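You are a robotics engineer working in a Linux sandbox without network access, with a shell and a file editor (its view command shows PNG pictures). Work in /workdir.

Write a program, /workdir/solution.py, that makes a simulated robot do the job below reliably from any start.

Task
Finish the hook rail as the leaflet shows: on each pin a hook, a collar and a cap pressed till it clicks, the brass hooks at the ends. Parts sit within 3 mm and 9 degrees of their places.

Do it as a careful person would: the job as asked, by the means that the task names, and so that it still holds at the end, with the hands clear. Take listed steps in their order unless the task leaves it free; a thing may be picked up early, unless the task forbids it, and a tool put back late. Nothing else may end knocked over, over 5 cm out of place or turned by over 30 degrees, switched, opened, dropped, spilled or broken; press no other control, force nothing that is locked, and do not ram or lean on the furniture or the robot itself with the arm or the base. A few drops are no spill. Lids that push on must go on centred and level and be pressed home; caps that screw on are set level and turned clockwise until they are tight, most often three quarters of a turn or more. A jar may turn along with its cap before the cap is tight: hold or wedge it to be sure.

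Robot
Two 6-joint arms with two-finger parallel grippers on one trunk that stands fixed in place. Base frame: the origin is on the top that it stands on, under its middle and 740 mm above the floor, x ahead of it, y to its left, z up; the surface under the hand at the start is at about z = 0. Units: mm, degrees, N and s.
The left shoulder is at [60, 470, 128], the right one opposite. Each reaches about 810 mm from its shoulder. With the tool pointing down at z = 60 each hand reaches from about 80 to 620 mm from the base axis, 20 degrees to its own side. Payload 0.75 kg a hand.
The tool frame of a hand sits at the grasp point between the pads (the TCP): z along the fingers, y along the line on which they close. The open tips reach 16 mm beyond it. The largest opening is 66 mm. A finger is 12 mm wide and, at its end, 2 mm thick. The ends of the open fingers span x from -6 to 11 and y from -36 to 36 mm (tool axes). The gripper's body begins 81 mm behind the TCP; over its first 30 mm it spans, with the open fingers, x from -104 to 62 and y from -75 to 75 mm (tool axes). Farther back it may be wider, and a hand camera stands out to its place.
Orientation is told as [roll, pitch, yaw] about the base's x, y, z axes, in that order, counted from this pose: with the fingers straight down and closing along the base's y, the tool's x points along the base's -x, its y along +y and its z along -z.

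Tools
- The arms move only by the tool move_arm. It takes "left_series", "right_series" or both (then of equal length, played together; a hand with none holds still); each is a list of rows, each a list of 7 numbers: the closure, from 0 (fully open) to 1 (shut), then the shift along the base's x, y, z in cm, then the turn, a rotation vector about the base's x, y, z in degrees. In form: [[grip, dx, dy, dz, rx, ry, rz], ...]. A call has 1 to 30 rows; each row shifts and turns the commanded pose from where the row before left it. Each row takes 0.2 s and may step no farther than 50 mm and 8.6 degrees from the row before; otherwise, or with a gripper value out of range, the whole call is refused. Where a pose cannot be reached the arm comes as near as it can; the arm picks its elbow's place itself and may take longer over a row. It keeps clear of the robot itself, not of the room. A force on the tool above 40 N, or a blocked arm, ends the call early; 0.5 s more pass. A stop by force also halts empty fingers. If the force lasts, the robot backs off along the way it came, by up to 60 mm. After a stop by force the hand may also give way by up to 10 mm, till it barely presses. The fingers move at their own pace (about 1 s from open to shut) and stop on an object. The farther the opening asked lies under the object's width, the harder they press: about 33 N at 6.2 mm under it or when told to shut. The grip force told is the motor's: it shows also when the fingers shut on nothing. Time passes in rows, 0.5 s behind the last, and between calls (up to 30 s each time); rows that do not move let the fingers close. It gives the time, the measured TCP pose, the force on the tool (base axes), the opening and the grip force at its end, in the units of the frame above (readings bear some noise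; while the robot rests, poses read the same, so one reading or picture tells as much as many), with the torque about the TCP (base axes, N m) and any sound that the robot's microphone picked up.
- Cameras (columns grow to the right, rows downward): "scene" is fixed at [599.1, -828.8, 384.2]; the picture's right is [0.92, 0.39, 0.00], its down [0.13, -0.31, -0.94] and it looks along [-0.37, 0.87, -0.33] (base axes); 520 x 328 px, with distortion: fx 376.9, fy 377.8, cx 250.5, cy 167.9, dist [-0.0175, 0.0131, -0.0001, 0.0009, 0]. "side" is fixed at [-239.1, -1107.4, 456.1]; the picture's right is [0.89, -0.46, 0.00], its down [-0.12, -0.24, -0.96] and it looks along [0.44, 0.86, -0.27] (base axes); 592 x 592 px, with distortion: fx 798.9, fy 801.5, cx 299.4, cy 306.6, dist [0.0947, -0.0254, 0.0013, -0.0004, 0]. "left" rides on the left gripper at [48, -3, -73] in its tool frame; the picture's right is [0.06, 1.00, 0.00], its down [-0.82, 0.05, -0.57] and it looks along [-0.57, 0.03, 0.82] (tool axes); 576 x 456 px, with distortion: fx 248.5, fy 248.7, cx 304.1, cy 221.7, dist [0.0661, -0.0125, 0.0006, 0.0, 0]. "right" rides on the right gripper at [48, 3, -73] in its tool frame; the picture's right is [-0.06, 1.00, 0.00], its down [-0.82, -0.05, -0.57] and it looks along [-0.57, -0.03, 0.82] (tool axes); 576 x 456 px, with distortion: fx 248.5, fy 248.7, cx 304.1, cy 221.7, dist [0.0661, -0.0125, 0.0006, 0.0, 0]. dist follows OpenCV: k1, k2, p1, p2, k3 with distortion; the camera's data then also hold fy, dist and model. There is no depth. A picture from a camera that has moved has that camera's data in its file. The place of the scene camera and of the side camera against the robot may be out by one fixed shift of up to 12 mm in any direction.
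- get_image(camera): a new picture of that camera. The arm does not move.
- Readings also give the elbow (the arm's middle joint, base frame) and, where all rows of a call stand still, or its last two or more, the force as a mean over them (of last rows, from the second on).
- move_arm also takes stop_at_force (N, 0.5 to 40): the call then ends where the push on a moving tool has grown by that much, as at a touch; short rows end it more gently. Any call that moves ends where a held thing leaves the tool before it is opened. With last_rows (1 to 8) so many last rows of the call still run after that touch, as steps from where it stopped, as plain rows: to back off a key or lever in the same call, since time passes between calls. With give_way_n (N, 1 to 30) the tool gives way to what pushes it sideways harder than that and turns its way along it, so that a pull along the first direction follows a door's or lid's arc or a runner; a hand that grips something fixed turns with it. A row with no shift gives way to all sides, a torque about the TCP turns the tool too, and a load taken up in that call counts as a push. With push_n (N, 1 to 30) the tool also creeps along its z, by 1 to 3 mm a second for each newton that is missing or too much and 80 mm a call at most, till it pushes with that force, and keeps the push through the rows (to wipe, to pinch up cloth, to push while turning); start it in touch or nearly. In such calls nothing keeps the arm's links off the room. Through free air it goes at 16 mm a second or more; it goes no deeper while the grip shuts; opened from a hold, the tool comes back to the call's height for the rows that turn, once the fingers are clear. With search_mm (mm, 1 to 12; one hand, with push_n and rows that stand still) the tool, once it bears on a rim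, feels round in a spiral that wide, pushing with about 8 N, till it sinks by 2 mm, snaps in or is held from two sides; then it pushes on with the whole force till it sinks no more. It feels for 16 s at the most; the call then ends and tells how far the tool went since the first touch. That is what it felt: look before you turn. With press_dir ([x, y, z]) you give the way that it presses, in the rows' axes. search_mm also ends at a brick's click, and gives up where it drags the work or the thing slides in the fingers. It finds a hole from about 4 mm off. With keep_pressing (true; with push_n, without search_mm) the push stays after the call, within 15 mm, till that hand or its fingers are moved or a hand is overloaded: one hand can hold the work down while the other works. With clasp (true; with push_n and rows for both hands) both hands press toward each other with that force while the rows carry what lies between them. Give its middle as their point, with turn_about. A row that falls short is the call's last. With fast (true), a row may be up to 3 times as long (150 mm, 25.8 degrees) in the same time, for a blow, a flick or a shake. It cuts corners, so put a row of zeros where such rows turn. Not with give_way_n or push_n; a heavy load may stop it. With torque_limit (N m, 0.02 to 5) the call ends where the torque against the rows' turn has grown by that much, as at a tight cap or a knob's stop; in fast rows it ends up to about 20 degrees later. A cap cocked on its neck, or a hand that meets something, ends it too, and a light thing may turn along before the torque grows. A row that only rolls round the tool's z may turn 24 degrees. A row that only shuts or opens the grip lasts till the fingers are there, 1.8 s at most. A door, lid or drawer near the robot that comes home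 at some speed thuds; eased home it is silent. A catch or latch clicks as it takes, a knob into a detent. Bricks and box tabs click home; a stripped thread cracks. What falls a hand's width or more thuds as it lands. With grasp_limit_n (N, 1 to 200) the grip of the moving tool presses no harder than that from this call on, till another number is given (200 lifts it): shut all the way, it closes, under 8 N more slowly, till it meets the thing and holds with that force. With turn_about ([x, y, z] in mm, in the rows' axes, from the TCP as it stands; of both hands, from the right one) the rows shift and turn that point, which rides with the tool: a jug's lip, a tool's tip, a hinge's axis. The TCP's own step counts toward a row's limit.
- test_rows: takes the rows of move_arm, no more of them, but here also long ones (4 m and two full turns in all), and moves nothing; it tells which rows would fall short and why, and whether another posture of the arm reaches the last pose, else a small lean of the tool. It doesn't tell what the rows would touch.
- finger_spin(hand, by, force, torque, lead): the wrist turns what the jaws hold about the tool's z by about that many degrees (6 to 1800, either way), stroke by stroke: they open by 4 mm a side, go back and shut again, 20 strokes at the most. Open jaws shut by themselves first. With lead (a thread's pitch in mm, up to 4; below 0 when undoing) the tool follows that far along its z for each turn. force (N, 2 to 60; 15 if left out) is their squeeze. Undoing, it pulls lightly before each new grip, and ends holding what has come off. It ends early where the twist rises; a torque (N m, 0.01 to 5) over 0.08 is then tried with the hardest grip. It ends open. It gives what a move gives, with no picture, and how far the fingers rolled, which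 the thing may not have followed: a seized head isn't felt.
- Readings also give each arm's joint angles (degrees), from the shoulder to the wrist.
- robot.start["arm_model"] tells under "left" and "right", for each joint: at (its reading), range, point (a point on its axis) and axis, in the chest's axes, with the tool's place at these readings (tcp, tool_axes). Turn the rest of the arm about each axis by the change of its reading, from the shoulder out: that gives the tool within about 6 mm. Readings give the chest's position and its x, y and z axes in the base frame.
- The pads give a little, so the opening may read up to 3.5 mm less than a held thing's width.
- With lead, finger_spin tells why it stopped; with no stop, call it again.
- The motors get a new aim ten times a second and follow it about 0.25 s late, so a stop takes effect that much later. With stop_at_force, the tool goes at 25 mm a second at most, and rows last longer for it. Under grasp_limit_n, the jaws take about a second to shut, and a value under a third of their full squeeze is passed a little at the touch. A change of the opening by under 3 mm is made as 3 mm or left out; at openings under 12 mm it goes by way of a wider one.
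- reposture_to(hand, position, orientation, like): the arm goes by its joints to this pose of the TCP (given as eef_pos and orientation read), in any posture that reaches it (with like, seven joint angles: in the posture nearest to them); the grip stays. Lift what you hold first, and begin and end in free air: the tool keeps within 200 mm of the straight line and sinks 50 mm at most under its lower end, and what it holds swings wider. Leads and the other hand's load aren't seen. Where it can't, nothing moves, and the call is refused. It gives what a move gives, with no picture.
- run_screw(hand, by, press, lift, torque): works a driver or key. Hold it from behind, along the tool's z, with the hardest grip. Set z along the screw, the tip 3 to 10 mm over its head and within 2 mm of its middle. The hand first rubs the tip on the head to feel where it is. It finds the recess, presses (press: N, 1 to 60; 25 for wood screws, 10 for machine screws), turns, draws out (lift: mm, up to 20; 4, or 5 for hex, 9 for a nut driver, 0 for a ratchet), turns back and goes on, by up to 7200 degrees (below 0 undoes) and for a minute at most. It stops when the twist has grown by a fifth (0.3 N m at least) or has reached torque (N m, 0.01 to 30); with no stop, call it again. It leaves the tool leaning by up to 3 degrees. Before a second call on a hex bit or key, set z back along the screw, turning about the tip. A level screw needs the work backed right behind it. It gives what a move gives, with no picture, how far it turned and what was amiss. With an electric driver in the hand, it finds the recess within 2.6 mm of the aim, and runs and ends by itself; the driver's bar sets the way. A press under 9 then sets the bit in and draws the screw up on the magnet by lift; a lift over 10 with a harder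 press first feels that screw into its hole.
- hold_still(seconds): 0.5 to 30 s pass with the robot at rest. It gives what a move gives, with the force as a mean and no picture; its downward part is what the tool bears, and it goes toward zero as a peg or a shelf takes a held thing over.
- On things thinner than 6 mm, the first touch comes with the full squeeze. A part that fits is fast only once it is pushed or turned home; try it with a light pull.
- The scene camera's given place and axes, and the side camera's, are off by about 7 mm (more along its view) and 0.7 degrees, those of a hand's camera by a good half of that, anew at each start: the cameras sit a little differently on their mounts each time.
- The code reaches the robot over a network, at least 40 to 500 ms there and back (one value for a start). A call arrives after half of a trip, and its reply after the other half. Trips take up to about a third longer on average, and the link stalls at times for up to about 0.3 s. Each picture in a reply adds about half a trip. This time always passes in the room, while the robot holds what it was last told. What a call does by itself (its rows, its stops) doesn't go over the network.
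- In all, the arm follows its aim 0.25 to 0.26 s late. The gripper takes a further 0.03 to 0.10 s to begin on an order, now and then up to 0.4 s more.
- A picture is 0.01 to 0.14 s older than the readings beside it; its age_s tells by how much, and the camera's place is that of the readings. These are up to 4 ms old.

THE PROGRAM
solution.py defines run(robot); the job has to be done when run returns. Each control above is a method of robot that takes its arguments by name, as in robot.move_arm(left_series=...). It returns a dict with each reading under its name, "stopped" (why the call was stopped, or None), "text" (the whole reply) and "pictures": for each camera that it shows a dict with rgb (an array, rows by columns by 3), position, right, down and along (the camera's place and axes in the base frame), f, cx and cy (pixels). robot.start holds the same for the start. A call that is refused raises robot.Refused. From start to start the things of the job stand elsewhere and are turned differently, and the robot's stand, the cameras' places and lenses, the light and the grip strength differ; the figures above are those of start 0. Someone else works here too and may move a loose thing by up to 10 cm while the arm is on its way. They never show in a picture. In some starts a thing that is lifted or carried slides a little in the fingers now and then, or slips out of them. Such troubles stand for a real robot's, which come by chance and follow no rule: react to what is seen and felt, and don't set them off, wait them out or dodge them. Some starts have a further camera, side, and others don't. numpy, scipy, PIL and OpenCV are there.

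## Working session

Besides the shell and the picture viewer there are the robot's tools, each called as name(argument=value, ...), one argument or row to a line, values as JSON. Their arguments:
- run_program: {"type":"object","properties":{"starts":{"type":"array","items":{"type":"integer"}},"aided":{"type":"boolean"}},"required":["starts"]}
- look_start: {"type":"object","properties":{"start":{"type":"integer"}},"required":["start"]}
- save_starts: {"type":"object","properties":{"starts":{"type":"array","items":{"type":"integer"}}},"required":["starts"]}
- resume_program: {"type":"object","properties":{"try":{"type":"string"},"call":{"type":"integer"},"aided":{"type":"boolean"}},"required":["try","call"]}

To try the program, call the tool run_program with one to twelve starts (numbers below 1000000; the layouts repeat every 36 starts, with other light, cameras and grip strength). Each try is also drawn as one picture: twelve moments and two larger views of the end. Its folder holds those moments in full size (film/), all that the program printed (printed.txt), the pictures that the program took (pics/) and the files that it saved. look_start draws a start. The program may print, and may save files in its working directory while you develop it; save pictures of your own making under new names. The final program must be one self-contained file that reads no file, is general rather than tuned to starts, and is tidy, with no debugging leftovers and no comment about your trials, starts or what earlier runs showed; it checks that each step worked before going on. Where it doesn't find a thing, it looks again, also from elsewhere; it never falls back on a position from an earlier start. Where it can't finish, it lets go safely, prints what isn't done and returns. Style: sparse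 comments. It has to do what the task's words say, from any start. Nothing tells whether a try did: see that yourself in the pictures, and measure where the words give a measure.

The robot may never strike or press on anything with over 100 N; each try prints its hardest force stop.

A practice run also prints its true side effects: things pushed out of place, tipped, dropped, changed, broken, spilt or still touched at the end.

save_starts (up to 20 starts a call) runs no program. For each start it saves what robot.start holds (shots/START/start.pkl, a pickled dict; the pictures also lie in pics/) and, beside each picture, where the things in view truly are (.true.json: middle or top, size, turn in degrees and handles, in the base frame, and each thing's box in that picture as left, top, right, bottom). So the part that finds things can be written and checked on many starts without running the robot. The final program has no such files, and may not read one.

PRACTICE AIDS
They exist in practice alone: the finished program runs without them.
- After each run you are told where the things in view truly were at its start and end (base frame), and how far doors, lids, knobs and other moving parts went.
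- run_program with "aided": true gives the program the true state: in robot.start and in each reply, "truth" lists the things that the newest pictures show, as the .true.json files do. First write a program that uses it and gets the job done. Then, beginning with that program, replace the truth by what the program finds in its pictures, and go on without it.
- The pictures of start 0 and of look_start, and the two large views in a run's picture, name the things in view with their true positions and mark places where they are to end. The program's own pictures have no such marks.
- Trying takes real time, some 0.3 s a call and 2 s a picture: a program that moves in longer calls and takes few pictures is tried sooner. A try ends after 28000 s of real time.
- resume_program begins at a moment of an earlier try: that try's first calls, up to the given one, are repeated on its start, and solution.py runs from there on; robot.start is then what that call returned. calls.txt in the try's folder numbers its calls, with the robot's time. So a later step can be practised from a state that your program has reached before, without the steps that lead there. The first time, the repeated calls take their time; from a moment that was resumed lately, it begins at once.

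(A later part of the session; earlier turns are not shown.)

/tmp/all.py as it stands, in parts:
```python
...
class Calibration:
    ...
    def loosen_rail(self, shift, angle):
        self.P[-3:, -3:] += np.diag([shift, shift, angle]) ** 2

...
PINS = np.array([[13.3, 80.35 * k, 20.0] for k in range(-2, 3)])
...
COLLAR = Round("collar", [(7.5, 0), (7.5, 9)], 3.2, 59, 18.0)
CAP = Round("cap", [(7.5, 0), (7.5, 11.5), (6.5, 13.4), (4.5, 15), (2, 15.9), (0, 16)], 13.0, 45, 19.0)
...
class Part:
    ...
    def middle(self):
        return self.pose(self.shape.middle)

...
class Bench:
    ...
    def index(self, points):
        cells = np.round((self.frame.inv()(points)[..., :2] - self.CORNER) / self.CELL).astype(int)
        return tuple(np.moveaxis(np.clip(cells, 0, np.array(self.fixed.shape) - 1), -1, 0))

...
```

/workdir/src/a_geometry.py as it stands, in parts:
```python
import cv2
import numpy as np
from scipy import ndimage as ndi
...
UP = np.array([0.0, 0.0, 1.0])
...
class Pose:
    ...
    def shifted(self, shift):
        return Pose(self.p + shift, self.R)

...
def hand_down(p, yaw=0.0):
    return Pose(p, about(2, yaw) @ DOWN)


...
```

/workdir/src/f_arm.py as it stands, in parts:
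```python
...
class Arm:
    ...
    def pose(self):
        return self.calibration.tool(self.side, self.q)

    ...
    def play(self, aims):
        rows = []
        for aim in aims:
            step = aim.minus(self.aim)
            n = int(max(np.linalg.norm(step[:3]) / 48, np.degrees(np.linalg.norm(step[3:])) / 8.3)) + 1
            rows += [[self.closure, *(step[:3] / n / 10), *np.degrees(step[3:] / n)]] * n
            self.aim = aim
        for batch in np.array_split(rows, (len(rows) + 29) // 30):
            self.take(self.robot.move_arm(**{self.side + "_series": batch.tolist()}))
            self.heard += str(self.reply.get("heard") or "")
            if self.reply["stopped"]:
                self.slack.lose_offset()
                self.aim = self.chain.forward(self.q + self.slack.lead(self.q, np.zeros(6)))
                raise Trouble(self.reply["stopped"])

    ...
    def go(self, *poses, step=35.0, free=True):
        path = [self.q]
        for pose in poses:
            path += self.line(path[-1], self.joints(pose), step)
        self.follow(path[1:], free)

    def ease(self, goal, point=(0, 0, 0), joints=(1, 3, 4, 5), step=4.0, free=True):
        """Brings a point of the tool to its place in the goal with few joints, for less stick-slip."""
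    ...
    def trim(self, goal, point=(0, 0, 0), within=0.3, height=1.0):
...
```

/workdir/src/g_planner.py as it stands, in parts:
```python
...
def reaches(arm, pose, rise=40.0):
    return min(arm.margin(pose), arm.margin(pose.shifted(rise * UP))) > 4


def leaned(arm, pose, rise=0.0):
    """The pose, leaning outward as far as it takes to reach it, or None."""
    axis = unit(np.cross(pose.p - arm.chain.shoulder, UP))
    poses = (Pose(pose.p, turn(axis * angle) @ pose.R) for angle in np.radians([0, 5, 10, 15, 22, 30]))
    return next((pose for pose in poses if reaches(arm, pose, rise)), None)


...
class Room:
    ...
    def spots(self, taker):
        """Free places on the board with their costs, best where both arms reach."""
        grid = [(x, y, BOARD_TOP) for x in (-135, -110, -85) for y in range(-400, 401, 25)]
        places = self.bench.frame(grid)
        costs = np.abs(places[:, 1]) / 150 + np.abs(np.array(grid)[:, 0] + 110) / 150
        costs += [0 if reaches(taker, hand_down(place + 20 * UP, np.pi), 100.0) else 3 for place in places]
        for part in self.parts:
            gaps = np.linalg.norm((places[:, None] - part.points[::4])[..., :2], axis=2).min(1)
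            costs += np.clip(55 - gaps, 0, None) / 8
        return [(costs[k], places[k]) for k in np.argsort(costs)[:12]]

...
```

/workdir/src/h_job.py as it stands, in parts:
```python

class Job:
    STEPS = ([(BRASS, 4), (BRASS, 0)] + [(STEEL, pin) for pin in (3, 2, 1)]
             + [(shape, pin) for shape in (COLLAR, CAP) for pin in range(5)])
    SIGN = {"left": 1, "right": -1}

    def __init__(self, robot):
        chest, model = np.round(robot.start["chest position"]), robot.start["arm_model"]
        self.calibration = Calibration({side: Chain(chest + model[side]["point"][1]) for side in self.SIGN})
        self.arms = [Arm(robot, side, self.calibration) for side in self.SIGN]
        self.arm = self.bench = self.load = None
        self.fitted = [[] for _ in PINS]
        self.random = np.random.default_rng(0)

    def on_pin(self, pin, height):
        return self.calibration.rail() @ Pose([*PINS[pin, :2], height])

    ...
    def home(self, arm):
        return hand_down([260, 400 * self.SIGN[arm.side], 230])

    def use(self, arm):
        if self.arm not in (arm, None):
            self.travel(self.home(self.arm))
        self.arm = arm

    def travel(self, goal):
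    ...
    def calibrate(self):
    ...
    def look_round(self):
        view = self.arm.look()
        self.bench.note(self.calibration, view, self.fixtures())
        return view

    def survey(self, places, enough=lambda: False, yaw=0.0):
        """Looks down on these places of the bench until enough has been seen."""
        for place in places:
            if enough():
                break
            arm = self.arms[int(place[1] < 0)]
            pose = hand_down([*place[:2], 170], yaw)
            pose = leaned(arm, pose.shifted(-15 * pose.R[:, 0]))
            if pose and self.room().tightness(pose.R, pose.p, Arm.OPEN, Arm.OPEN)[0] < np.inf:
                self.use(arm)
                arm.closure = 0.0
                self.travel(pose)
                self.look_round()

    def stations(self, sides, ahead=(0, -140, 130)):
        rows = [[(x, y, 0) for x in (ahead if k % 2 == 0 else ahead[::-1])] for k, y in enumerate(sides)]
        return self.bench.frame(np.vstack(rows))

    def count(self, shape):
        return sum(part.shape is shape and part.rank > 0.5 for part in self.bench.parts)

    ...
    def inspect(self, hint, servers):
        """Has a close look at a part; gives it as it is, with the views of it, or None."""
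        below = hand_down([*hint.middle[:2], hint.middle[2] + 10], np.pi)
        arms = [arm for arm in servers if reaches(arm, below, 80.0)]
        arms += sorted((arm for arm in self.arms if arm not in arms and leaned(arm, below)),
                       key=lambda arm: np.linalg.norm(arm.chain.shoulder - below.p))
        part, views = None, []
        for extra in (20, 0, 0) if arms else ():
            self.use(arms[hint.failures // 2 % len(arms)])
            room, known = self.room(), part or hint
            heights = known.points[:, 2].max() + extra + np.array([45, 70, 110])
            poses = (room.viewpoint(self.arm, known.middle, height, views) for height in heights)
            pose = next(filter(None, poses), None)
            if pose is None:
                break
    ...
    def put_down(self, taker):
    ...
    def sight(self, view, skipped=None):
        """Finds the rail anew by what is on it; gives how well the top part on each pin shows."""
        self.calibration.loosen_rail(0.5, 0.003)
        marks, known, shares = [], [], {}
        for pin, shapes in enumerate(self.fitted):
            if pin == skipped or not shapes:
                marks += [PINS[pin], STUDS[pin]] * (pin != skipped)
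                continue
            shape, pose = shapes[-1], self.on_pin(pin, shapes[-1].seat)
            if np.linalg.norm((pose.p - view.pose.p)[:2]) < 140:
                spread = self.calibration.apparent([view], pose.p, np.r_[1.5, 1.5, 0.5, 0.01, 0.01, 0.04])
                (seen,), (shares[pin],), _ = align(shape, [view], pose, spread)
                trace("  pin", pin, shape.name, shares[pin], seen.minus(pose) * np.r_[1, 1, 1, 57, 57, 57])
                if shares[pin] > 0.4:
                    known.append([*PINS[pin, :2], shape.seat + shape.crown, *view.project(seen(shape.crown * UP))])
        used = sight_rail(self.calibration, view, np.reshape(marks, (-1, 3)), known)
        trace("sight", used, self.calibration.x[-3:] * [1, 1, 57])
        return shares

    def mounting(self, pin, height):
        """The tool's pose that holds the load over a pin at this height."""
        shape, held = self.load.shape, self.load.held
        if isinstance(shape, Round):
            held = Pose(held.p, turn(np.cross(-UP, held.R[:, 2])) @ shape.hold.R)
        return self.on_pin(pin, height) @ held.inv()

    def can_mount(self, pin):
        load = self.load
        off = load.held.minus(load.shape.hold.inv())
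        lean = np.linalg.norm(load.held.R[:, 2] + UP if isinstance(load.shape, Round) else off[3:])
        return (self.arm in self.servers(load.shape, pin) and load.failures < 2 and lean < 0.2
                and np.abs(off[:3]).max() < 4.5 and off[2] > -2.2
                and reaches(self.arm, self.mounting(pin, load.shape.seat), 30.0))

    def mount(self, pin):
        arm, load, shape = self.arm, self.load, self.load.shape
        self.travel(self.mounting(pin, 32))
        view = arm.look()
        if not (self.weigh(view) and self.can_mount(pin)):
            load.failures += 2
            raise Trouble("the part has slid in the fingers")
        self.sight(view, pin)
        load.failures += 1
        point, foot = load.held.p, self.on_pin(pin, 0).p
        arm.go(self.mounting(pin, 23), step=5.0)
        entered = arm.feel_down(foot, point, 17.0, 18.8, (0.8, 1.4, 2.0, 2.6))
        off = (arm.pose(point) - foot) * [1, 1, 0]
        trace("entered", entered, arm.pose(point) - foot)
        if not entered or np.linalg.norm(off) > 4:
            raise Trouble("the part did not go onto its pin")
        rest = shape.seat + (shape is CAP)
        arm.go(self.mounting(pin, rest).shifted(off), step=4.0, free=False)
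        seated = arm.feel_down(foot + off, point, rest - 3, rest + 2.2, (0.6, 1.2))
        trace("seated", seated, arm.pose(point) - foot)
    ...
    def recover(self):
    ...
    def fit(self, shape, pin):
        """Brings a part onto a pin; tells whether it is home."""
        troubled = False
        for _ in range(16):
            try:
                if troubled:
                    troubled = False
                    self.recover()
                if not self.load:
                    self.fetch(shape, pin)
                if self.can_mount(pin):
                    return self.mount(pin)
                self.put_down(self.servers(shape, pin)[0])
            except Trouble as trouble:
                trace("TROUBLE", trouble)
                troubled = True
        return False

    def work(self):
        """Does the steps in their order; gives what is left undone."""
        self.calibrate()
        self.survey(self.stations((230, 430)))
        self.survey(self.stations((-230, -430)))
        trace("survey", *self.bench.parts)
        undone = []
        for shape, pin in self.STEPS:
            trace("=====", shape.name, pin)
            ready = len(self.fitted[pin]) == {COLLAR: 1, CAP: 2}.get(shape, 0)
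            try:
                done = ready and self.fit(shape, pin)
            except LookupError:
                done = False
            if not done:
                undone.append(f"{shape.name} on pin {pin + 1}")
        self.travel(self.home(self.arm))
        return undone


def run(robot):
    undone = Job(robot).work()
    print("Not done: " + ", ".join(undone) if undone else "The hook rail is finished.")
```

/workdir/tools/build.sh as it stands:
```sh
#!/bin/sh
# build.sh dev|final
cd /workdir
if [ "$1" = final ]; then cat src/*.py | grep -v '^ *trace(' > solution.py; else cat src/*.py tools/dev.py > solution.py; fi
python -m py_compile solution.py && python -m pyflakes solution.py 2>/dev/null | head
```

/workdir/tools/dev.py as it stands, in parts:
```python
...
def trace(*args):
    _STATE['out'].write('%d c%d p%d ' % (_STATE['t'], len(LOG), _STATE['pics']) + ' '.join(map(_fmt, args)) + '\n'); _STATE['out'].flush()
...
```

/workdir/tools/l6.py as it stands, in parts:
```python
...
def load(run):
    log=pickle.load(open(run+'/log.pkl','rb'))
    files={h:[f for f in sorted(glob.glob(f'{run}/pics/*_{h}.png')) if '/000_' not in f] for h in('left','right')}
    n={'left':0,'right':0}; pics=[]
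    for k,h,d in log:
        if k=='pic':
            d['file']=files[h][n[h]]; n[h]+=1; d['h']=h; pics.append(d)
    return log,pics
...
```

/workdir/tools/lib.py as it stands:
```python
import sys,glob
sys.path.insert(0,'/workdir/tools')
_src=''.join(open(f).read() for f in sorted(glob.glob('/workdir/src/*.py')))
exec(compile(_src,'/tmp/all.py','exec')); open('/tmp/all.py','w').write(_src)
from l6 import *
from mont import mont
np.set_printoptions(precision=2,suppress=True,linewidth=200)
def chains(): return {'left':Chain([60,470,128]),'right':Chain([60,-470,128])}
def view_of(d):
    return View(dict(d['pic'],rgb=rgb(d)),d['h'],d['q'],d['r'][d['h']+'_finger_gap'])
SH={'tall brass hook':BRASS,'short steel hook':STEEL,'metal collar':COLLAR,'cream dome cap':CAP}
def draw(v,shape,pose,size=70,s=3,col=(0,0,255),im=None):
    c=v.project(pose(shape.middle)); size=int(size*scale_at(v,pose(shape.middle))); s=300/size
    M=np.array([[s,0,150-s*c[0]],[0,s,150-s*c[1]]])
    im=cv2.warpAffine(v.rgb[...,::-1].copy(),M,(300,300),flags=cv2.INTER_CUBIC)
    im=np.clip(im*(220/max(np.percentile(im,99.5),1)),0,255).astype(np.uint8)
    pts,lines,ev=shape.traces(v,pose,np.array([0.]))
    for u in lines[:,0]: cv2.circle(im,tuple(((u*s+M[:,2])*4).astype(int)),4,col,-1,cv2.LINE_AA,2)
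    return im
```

View /tmp/m.png

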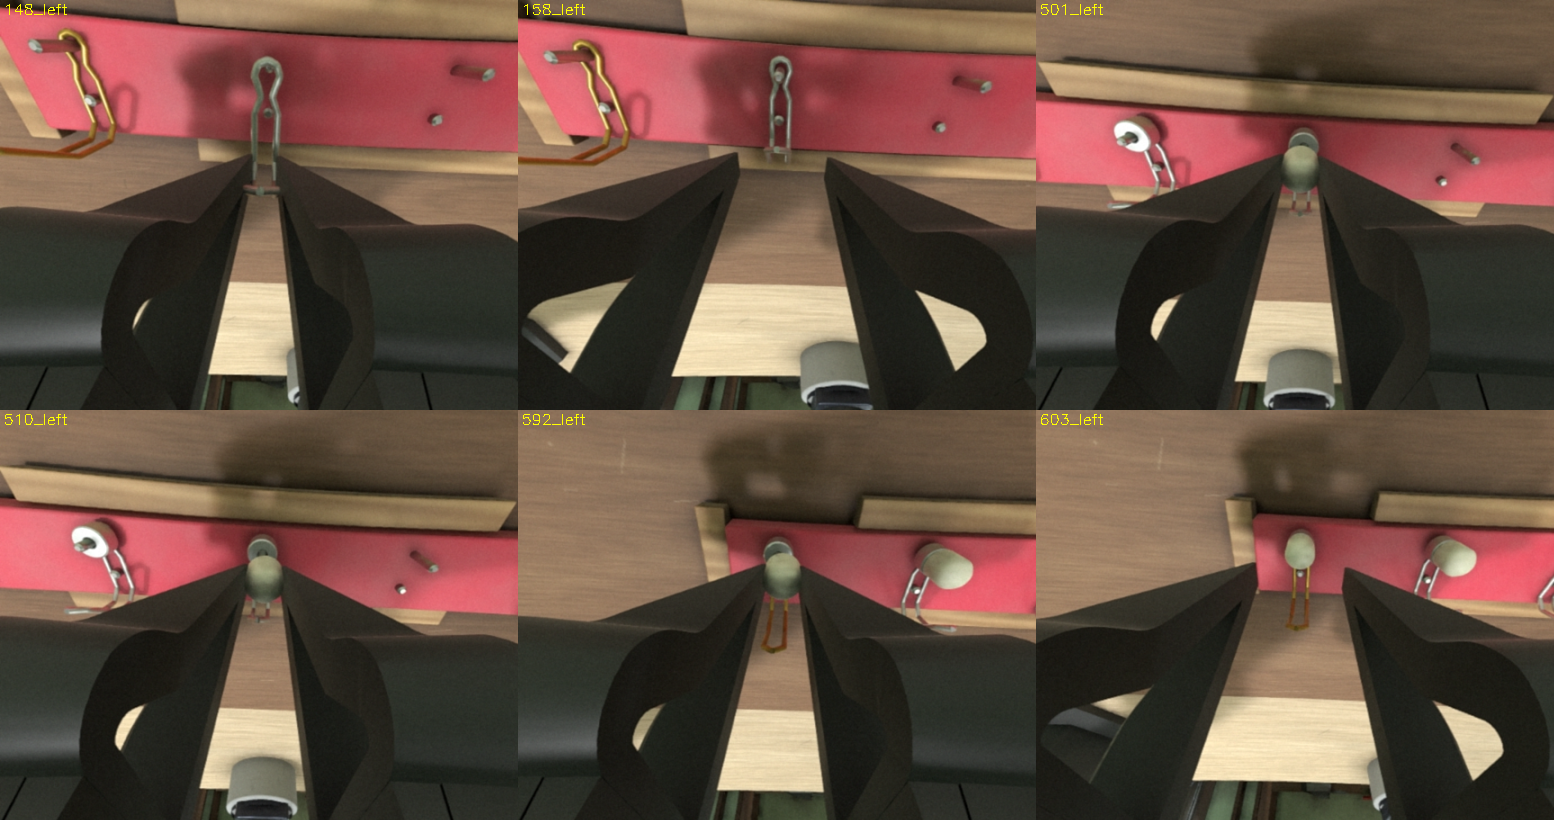

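```bash
cd /workdir; python - <<'E'
import re
def sub(f,a,b,n=1):
    s=open(f).read(); assert s.count(a)>=1,(f,a); assert n==0 or s.count(a)==n,(f,a,s.count(a)); open(f,'w').write(s.replace(a,b))
g='src/g_planner.py'; h='src/h_job.py'; f='src/f_arm.py'
sub(g,'''def leaned(arm''','''def facing(arm, place):
    """The hand straight down at a place, with the wrist in the middle of its range."""
    x, y, _ = place - arm.chain.shoulder
    return hand_down(place, np.arctan2(y, x))


def leaned(arm''')
sub(g,"reaches(taker, hand_down(place + 20 * UP, np.pi), 100.0)","reaches(taker, facing(taker, place + 20 * UP), 100.0)")
sub(h,'''        below = hand_down([*hint.middle[:2], hint.middle[2] + 10], np.pi)
        arms = [arm for arm in servers if reaches(arm, below, 80.0)]
        arms += sorted((arm for arm in self.arms if arm not in arms and leaned(arm, below)),
                       key=lambda arm: np.linalg.norm(arm.chain.shoulder - below.p))
''','''        place = hint.middle + 10 * UP
        arms = [arm for arm in servers if reaches(arm, facing(arm, place), 80.0)]
        arms += sorted((arm for arm in self.arms if arm not in arms and leaned(arm, facing(arm, place))),
                       key=lambda arm: np.linalg.norm(arm.chain.shoulder - place))
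''')
sub(h,"self.calibration.loosen_rail(0.5, 0.003)","self.calibration.loosen_rail(0.2, 0.001)")
sub(h,'''        self.travel(self.mounting(pin, 32))
''','''        self.travel(self.mounting(pin, 32 if isinstance(shape, Hook) else 58))
''')
sub(h,'''        self.sight(view, pin)
        load.failures += 1
        point, foot = load.held.p, self.on_pin(pin, 0).p
        arm.go(self.mounting(pin, 23), step=5.0)
''','''        self.sight(view, pin if isinstance(shape, Hook) else None)
        load.failures += 1
        point, foot, over = load.held.p, self.on_pin(pin, 0).p, self.mounting(pin, 23.5)
        arm.go(over.shifted(6 * UP), step=10.0)
        arm.ease(over, point)
        arm.trim(over, point, within=0.6, height=1.5)
        trace("over", arm.pose(point) - foot)
        self.calibration.loosen_rail(1.2, 0.008)
''')
sub(h,'''                if self.can_mount(pin):
                    return self.mount(pin)
''','''                if self.load.shape is shape and self.can_mount(pin):
                    return self.mount(pin)
''')
a=open(h).read(); i=a.index('    def work(self):')
a=a[:i]+'''    def work(self):
        self.calibrate()
        self.survey(self.stations((230, 430)))
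        self.survey(self.stations((-230, -430)))
        trace("survey", *self.bench.parts)
        for shape, pin in self.STEPS:
            trace("=====", shape.name, pin)
            ready = len(self.fitted[pin]) == {COLLAR: 1, CAP: 2}.get(shape, 0)
            with suppress(LookupError):
                if ready and self.fit(shape, pin):
                    self.undone.remove((shape, pin))

    def withdraw(self):
        """Sets down what is still held and takes the hands clear."""
        for _ in range(3 if self.arm else 0):
            with suppress(Trouble):
                if self.load:
                    self.recover()
                if self.load:
                    self.put_down(self.arm)
                return self.travel(self.home(self.arm))


def run(robot):
    job = Job(robot)
    try:
        job.work()
    except Trouble as trouble:
        print("Stopped:", trouble)
    job.withdraw()
    for shape, pin in job.undone:
        print(f"Not done: {shape.name} on pin {pin + 1}")
    if not job.undone:
        print("The hook rail is finished.")
'''
open(h,'w').write(a)
sub(h,"        self.fitted = [[] for _ in PINS]\n","        self.fitted, self.undone = [[] for _ in PINS], list(self.STEPS)\n")
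sub(h,'''                self.use(arm)
                arm.closure = 0.0
                self.travel(pose)
                self.look_round()
''','''                with suppress(Trouble):
                    self.use(arm)
                    arm.closure = 0.0
                    self.travel(pose)
                    self.look_round()
''')
sub('src/a_geometry.py',"import cv2\n","from contextlib import suppress\n\nimport cv2\n")
sub(f,'''        rows = []
        for aim in aims:''','''        rows, before = [], self.aim
        for aim in aims:''') if False else None
E
grep -n "LookupError" src/*.py
```

```text
src/h_job.py:182:        raise LookupError(shape.name)
src/h_job.py:427:            with suppress(LookupError):
```

```bash
cd /workdir; python - <<'E'
def sub(f,a,b,n=1):
    s=open(f).read(); assert s.count(a)==n,(f,a,s.count(a)); open(f,'w').write(s.replace(a,b))
h='src/h_job.py'
sub(h,'raise LookupError(shape.name)','raise Missing(shape.name)'); sub(h,'suppress(LookupError)','suppress(Missing)')
sub(h,'class Job:','''class Missing(Exception):
    """No loose part of the kind was found."""


class Job:''')
E
export OMP_NUM_THREADS=1; (python /tmp/p1.py $(seq 0 17) > /tmp/o1.txt & python /tmp/p1.py $(seq 18 35) > /tmp/o2.txt; wait); cat /tmp/o1.txt /tmp/o2.txt | sed 's/ [0-9]*s\b//g' | cut -c1-420
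```

```text
0 15 
1 15 ste0@447,399 w11 c0.0 p0>0 t0 d0.0 | ste0@425,333 w11 c0.0 p0>0 t0 d0.0
2 15 ste90@397,546 w43 c2.4 p35>50 t6 d3.0 | ste90@408,533 w43 c3.0 p25>55 t11 d3.7 | ste90@409,536 w43 c3.0 p25>55 t11 d3.7 | ste90@398,549 w43 c2.1 p35>50 t6 d3.0
3 15 ste107@531,448 w43 c0.7 p1>15 t92 d-0.0 | ste107@534,452 NONE | ste107@533,452 NONE | ste107@530,448 w43 c0.7 p1>15 t92 d0.0 | col90@524,-272 w15 c2.4 p25>52 t167 d0.0
4 15 
5 15 ste0@483,346 w11 c0.0 p0>0 t0 d0.0 | ste35@530,285 NONE
6 15 ste90@565,297 w2 c1.5 p35>30 t90 d-0.0 | ste90@570,290 w2 c1.4 p25>25 t90 d0.0 | ste90@571,291 w2 c1.4 p25>25 t90 d0.0 | ste90@566,298 w2 c1.5 p35>30 t90 d-0.0 | col90@434,-386 w15 c2.2 p15>55 t20 d0.0
7 15 ste0@506,393 w11 c0.0 p0>0 t0 d0.0
8 15 bra0@309,510 w11 c0.0 p0>0 t0 d0.0 | col0@495,-65 w15 c0.3 p5>5 t0 d0.0 | ste0@408,583 w11 c0.0 p0>0 t0 d0.0 | bra0@309,440 w11 c0.0 p0>0 t0 d0.0
9 15 bra0@309,460 w11 c0.0 p0>0 t0 d0.0 | col90@521,-339 w15 c2.2 p15>55 t20 d0.0 | cap159@335,-362 w15 c0.1 p15>50 t94 d0.0 | cap159@335,-364 w15 c0.4 p45>23 t91 d0.0
10 15 ste90@439,529 w43 c2.5 p25>55 t11 d3.7 | ste90@427,536 w43 c2.9 p35>50 t6 d3.0 | ste90@425,535 w43 c3.5 p35>50 t6 d3.0 | ste90@437,528 w43 c2.6 p30>52 t8 d3.0
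11 15 
12 15 ste90@542,307 w2 c1.1 p5>5 t90 d0.0 | ste90@544,309 w2 c2.3 p40>40 t90 d0.0 | ste90@544,309 w2 c1.2 p15>15 t90 d0.0 | ste90@542,307 w2 c1.1 p5>5 t90 d0.0
13 15 
14 15 ste90@547,268 w43 c3.0 p25>55 t11 d3.7 | ste90@559,256 w2 c0.9 p0>0 t90 d0.0 | ste90@561,258 w2 c0.9 p0>0 t90 d-0.0 | ste90@549,270 w43 c3.0 p25>55 t11 d3.7 | ste0@386,183 w11 c0.7 p10>10 t0 d0.0
15 15 
16 15 
17 15 col90@522,-344 w15 c2.5 p30>52 t172 d0.2
18 15 ste90@431,542 w43 c3.1 p35>50 t6 d3.0 | ste90@442,529 w43 c3.6 p25>55 t11 d3.7 | ste90@443,532 w43 c3.6 p25>55 t11 d3.7 | ste90@432,545 w43 c2.4 p35>50 t6 d3.0 | col90@526,-374 w15 c1.2 p0>55 t145 d0.0 | ste0@541,315 w11 c0.7 p10>10 t0 d0.0 | cap90@360,-427 w15 c0.7 p25>55 t10 d0.0 | cap90@362,-429 w15 c0.8 p40>50 t0 d0.0
19 15 col90@520,-270 NONE | ste0@466,386 w11 c0.0 p0>0 t0 d0.0 | col90@528,-467 w15 c0.9 p0>55 t35 d0.0
20 15 ste90@551,407 w2 c0.9 p0>0 t90 d-0.0 | ste90@541,400 w2 c0.9 p0>0 t90 d-0.0 | ste90@543,399 w2 c0.9 p0>0 t90 d0.0 | ste90@553,406 w43 c4.0 p35>50 t6 d3.0
21 15 bra0@309,460 w11 c0.0 p0>0 t0 d0.0
22 15 
23 15 
24 15 ste90@567,381 w2 c0.9 p0>0 t90 d0.0 | ste90@555,393 w43 c2.5 p25>55 t11 d3.7 | ste90@553,391 w43 c2.5 p25>55 t11 d3.7 | ste90@565,379 w2 c0.9 p0>0 t90 d0.0
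25 15 
26 15 ste90@577,430 w2 c0.9 p0>0 t90 d-0.0 | ste90@572,423 w43 c2.2 p35>50 t6 d3.0 | ste90@573,422 w43 c1.9 p30>52 t8 d3.0 | ste90@578,429 w2 c0.9 p0>0 t90 d-0.0
27 15 
28 15 col0@523,-343 w15 c1.9 p10>10 t0 d0.0 | ste0@445,208 w11 c0.0 p0>0 t0 d0.0
29 15 
30 15 ste90@357,547 w43 c2.1 p35>52 t5 d3.3 | ste90@364,542 w43 c2.3 p35>50 t6 d3.0 | ste90@365,543 w43 c2.3 p35>52 t5 d3.3 | ste90@358,548 w43 c2.1 p35>50 t6 d3.0 | ste0@535,290 w2 c2.2 p53>43 t84 d0.0 | cap88@327,-424 w15 c1.3 p30>55 t3 d0.3 | cap88@329,-422 w15 c1.6 p25>55 t8 d0.0
31 15 cap0@304,-388 w15 c0.9 p5>5 t0 d0.0
32 15 col90@523,-326 w15 c1.9 p10>55 t25 d0.0
33 15 col90@520,-361 w15 c2.5 p10>55 t25 d0.0
34 15 ste0@480,309 w11 c0.0 p5>5 t0 d0.0
35 15 ste90@391,522 w2 c0.9 p0>0 t90 d0.0 | ste90@377,532 w2 c0.9 p0>0 t90 d-0.0 | ste90@375,530 w2 c0.9 p0>0 t90 d-0.0 | ste90@389,520 w2 c0.9 p0>0 t90 d-0.0 | col90@521,-349 w15 c2.5 p10>55 t155 d0.0
```

```bash
cd /workdir; tools/build.sh dev
```

```text
(no output)
```

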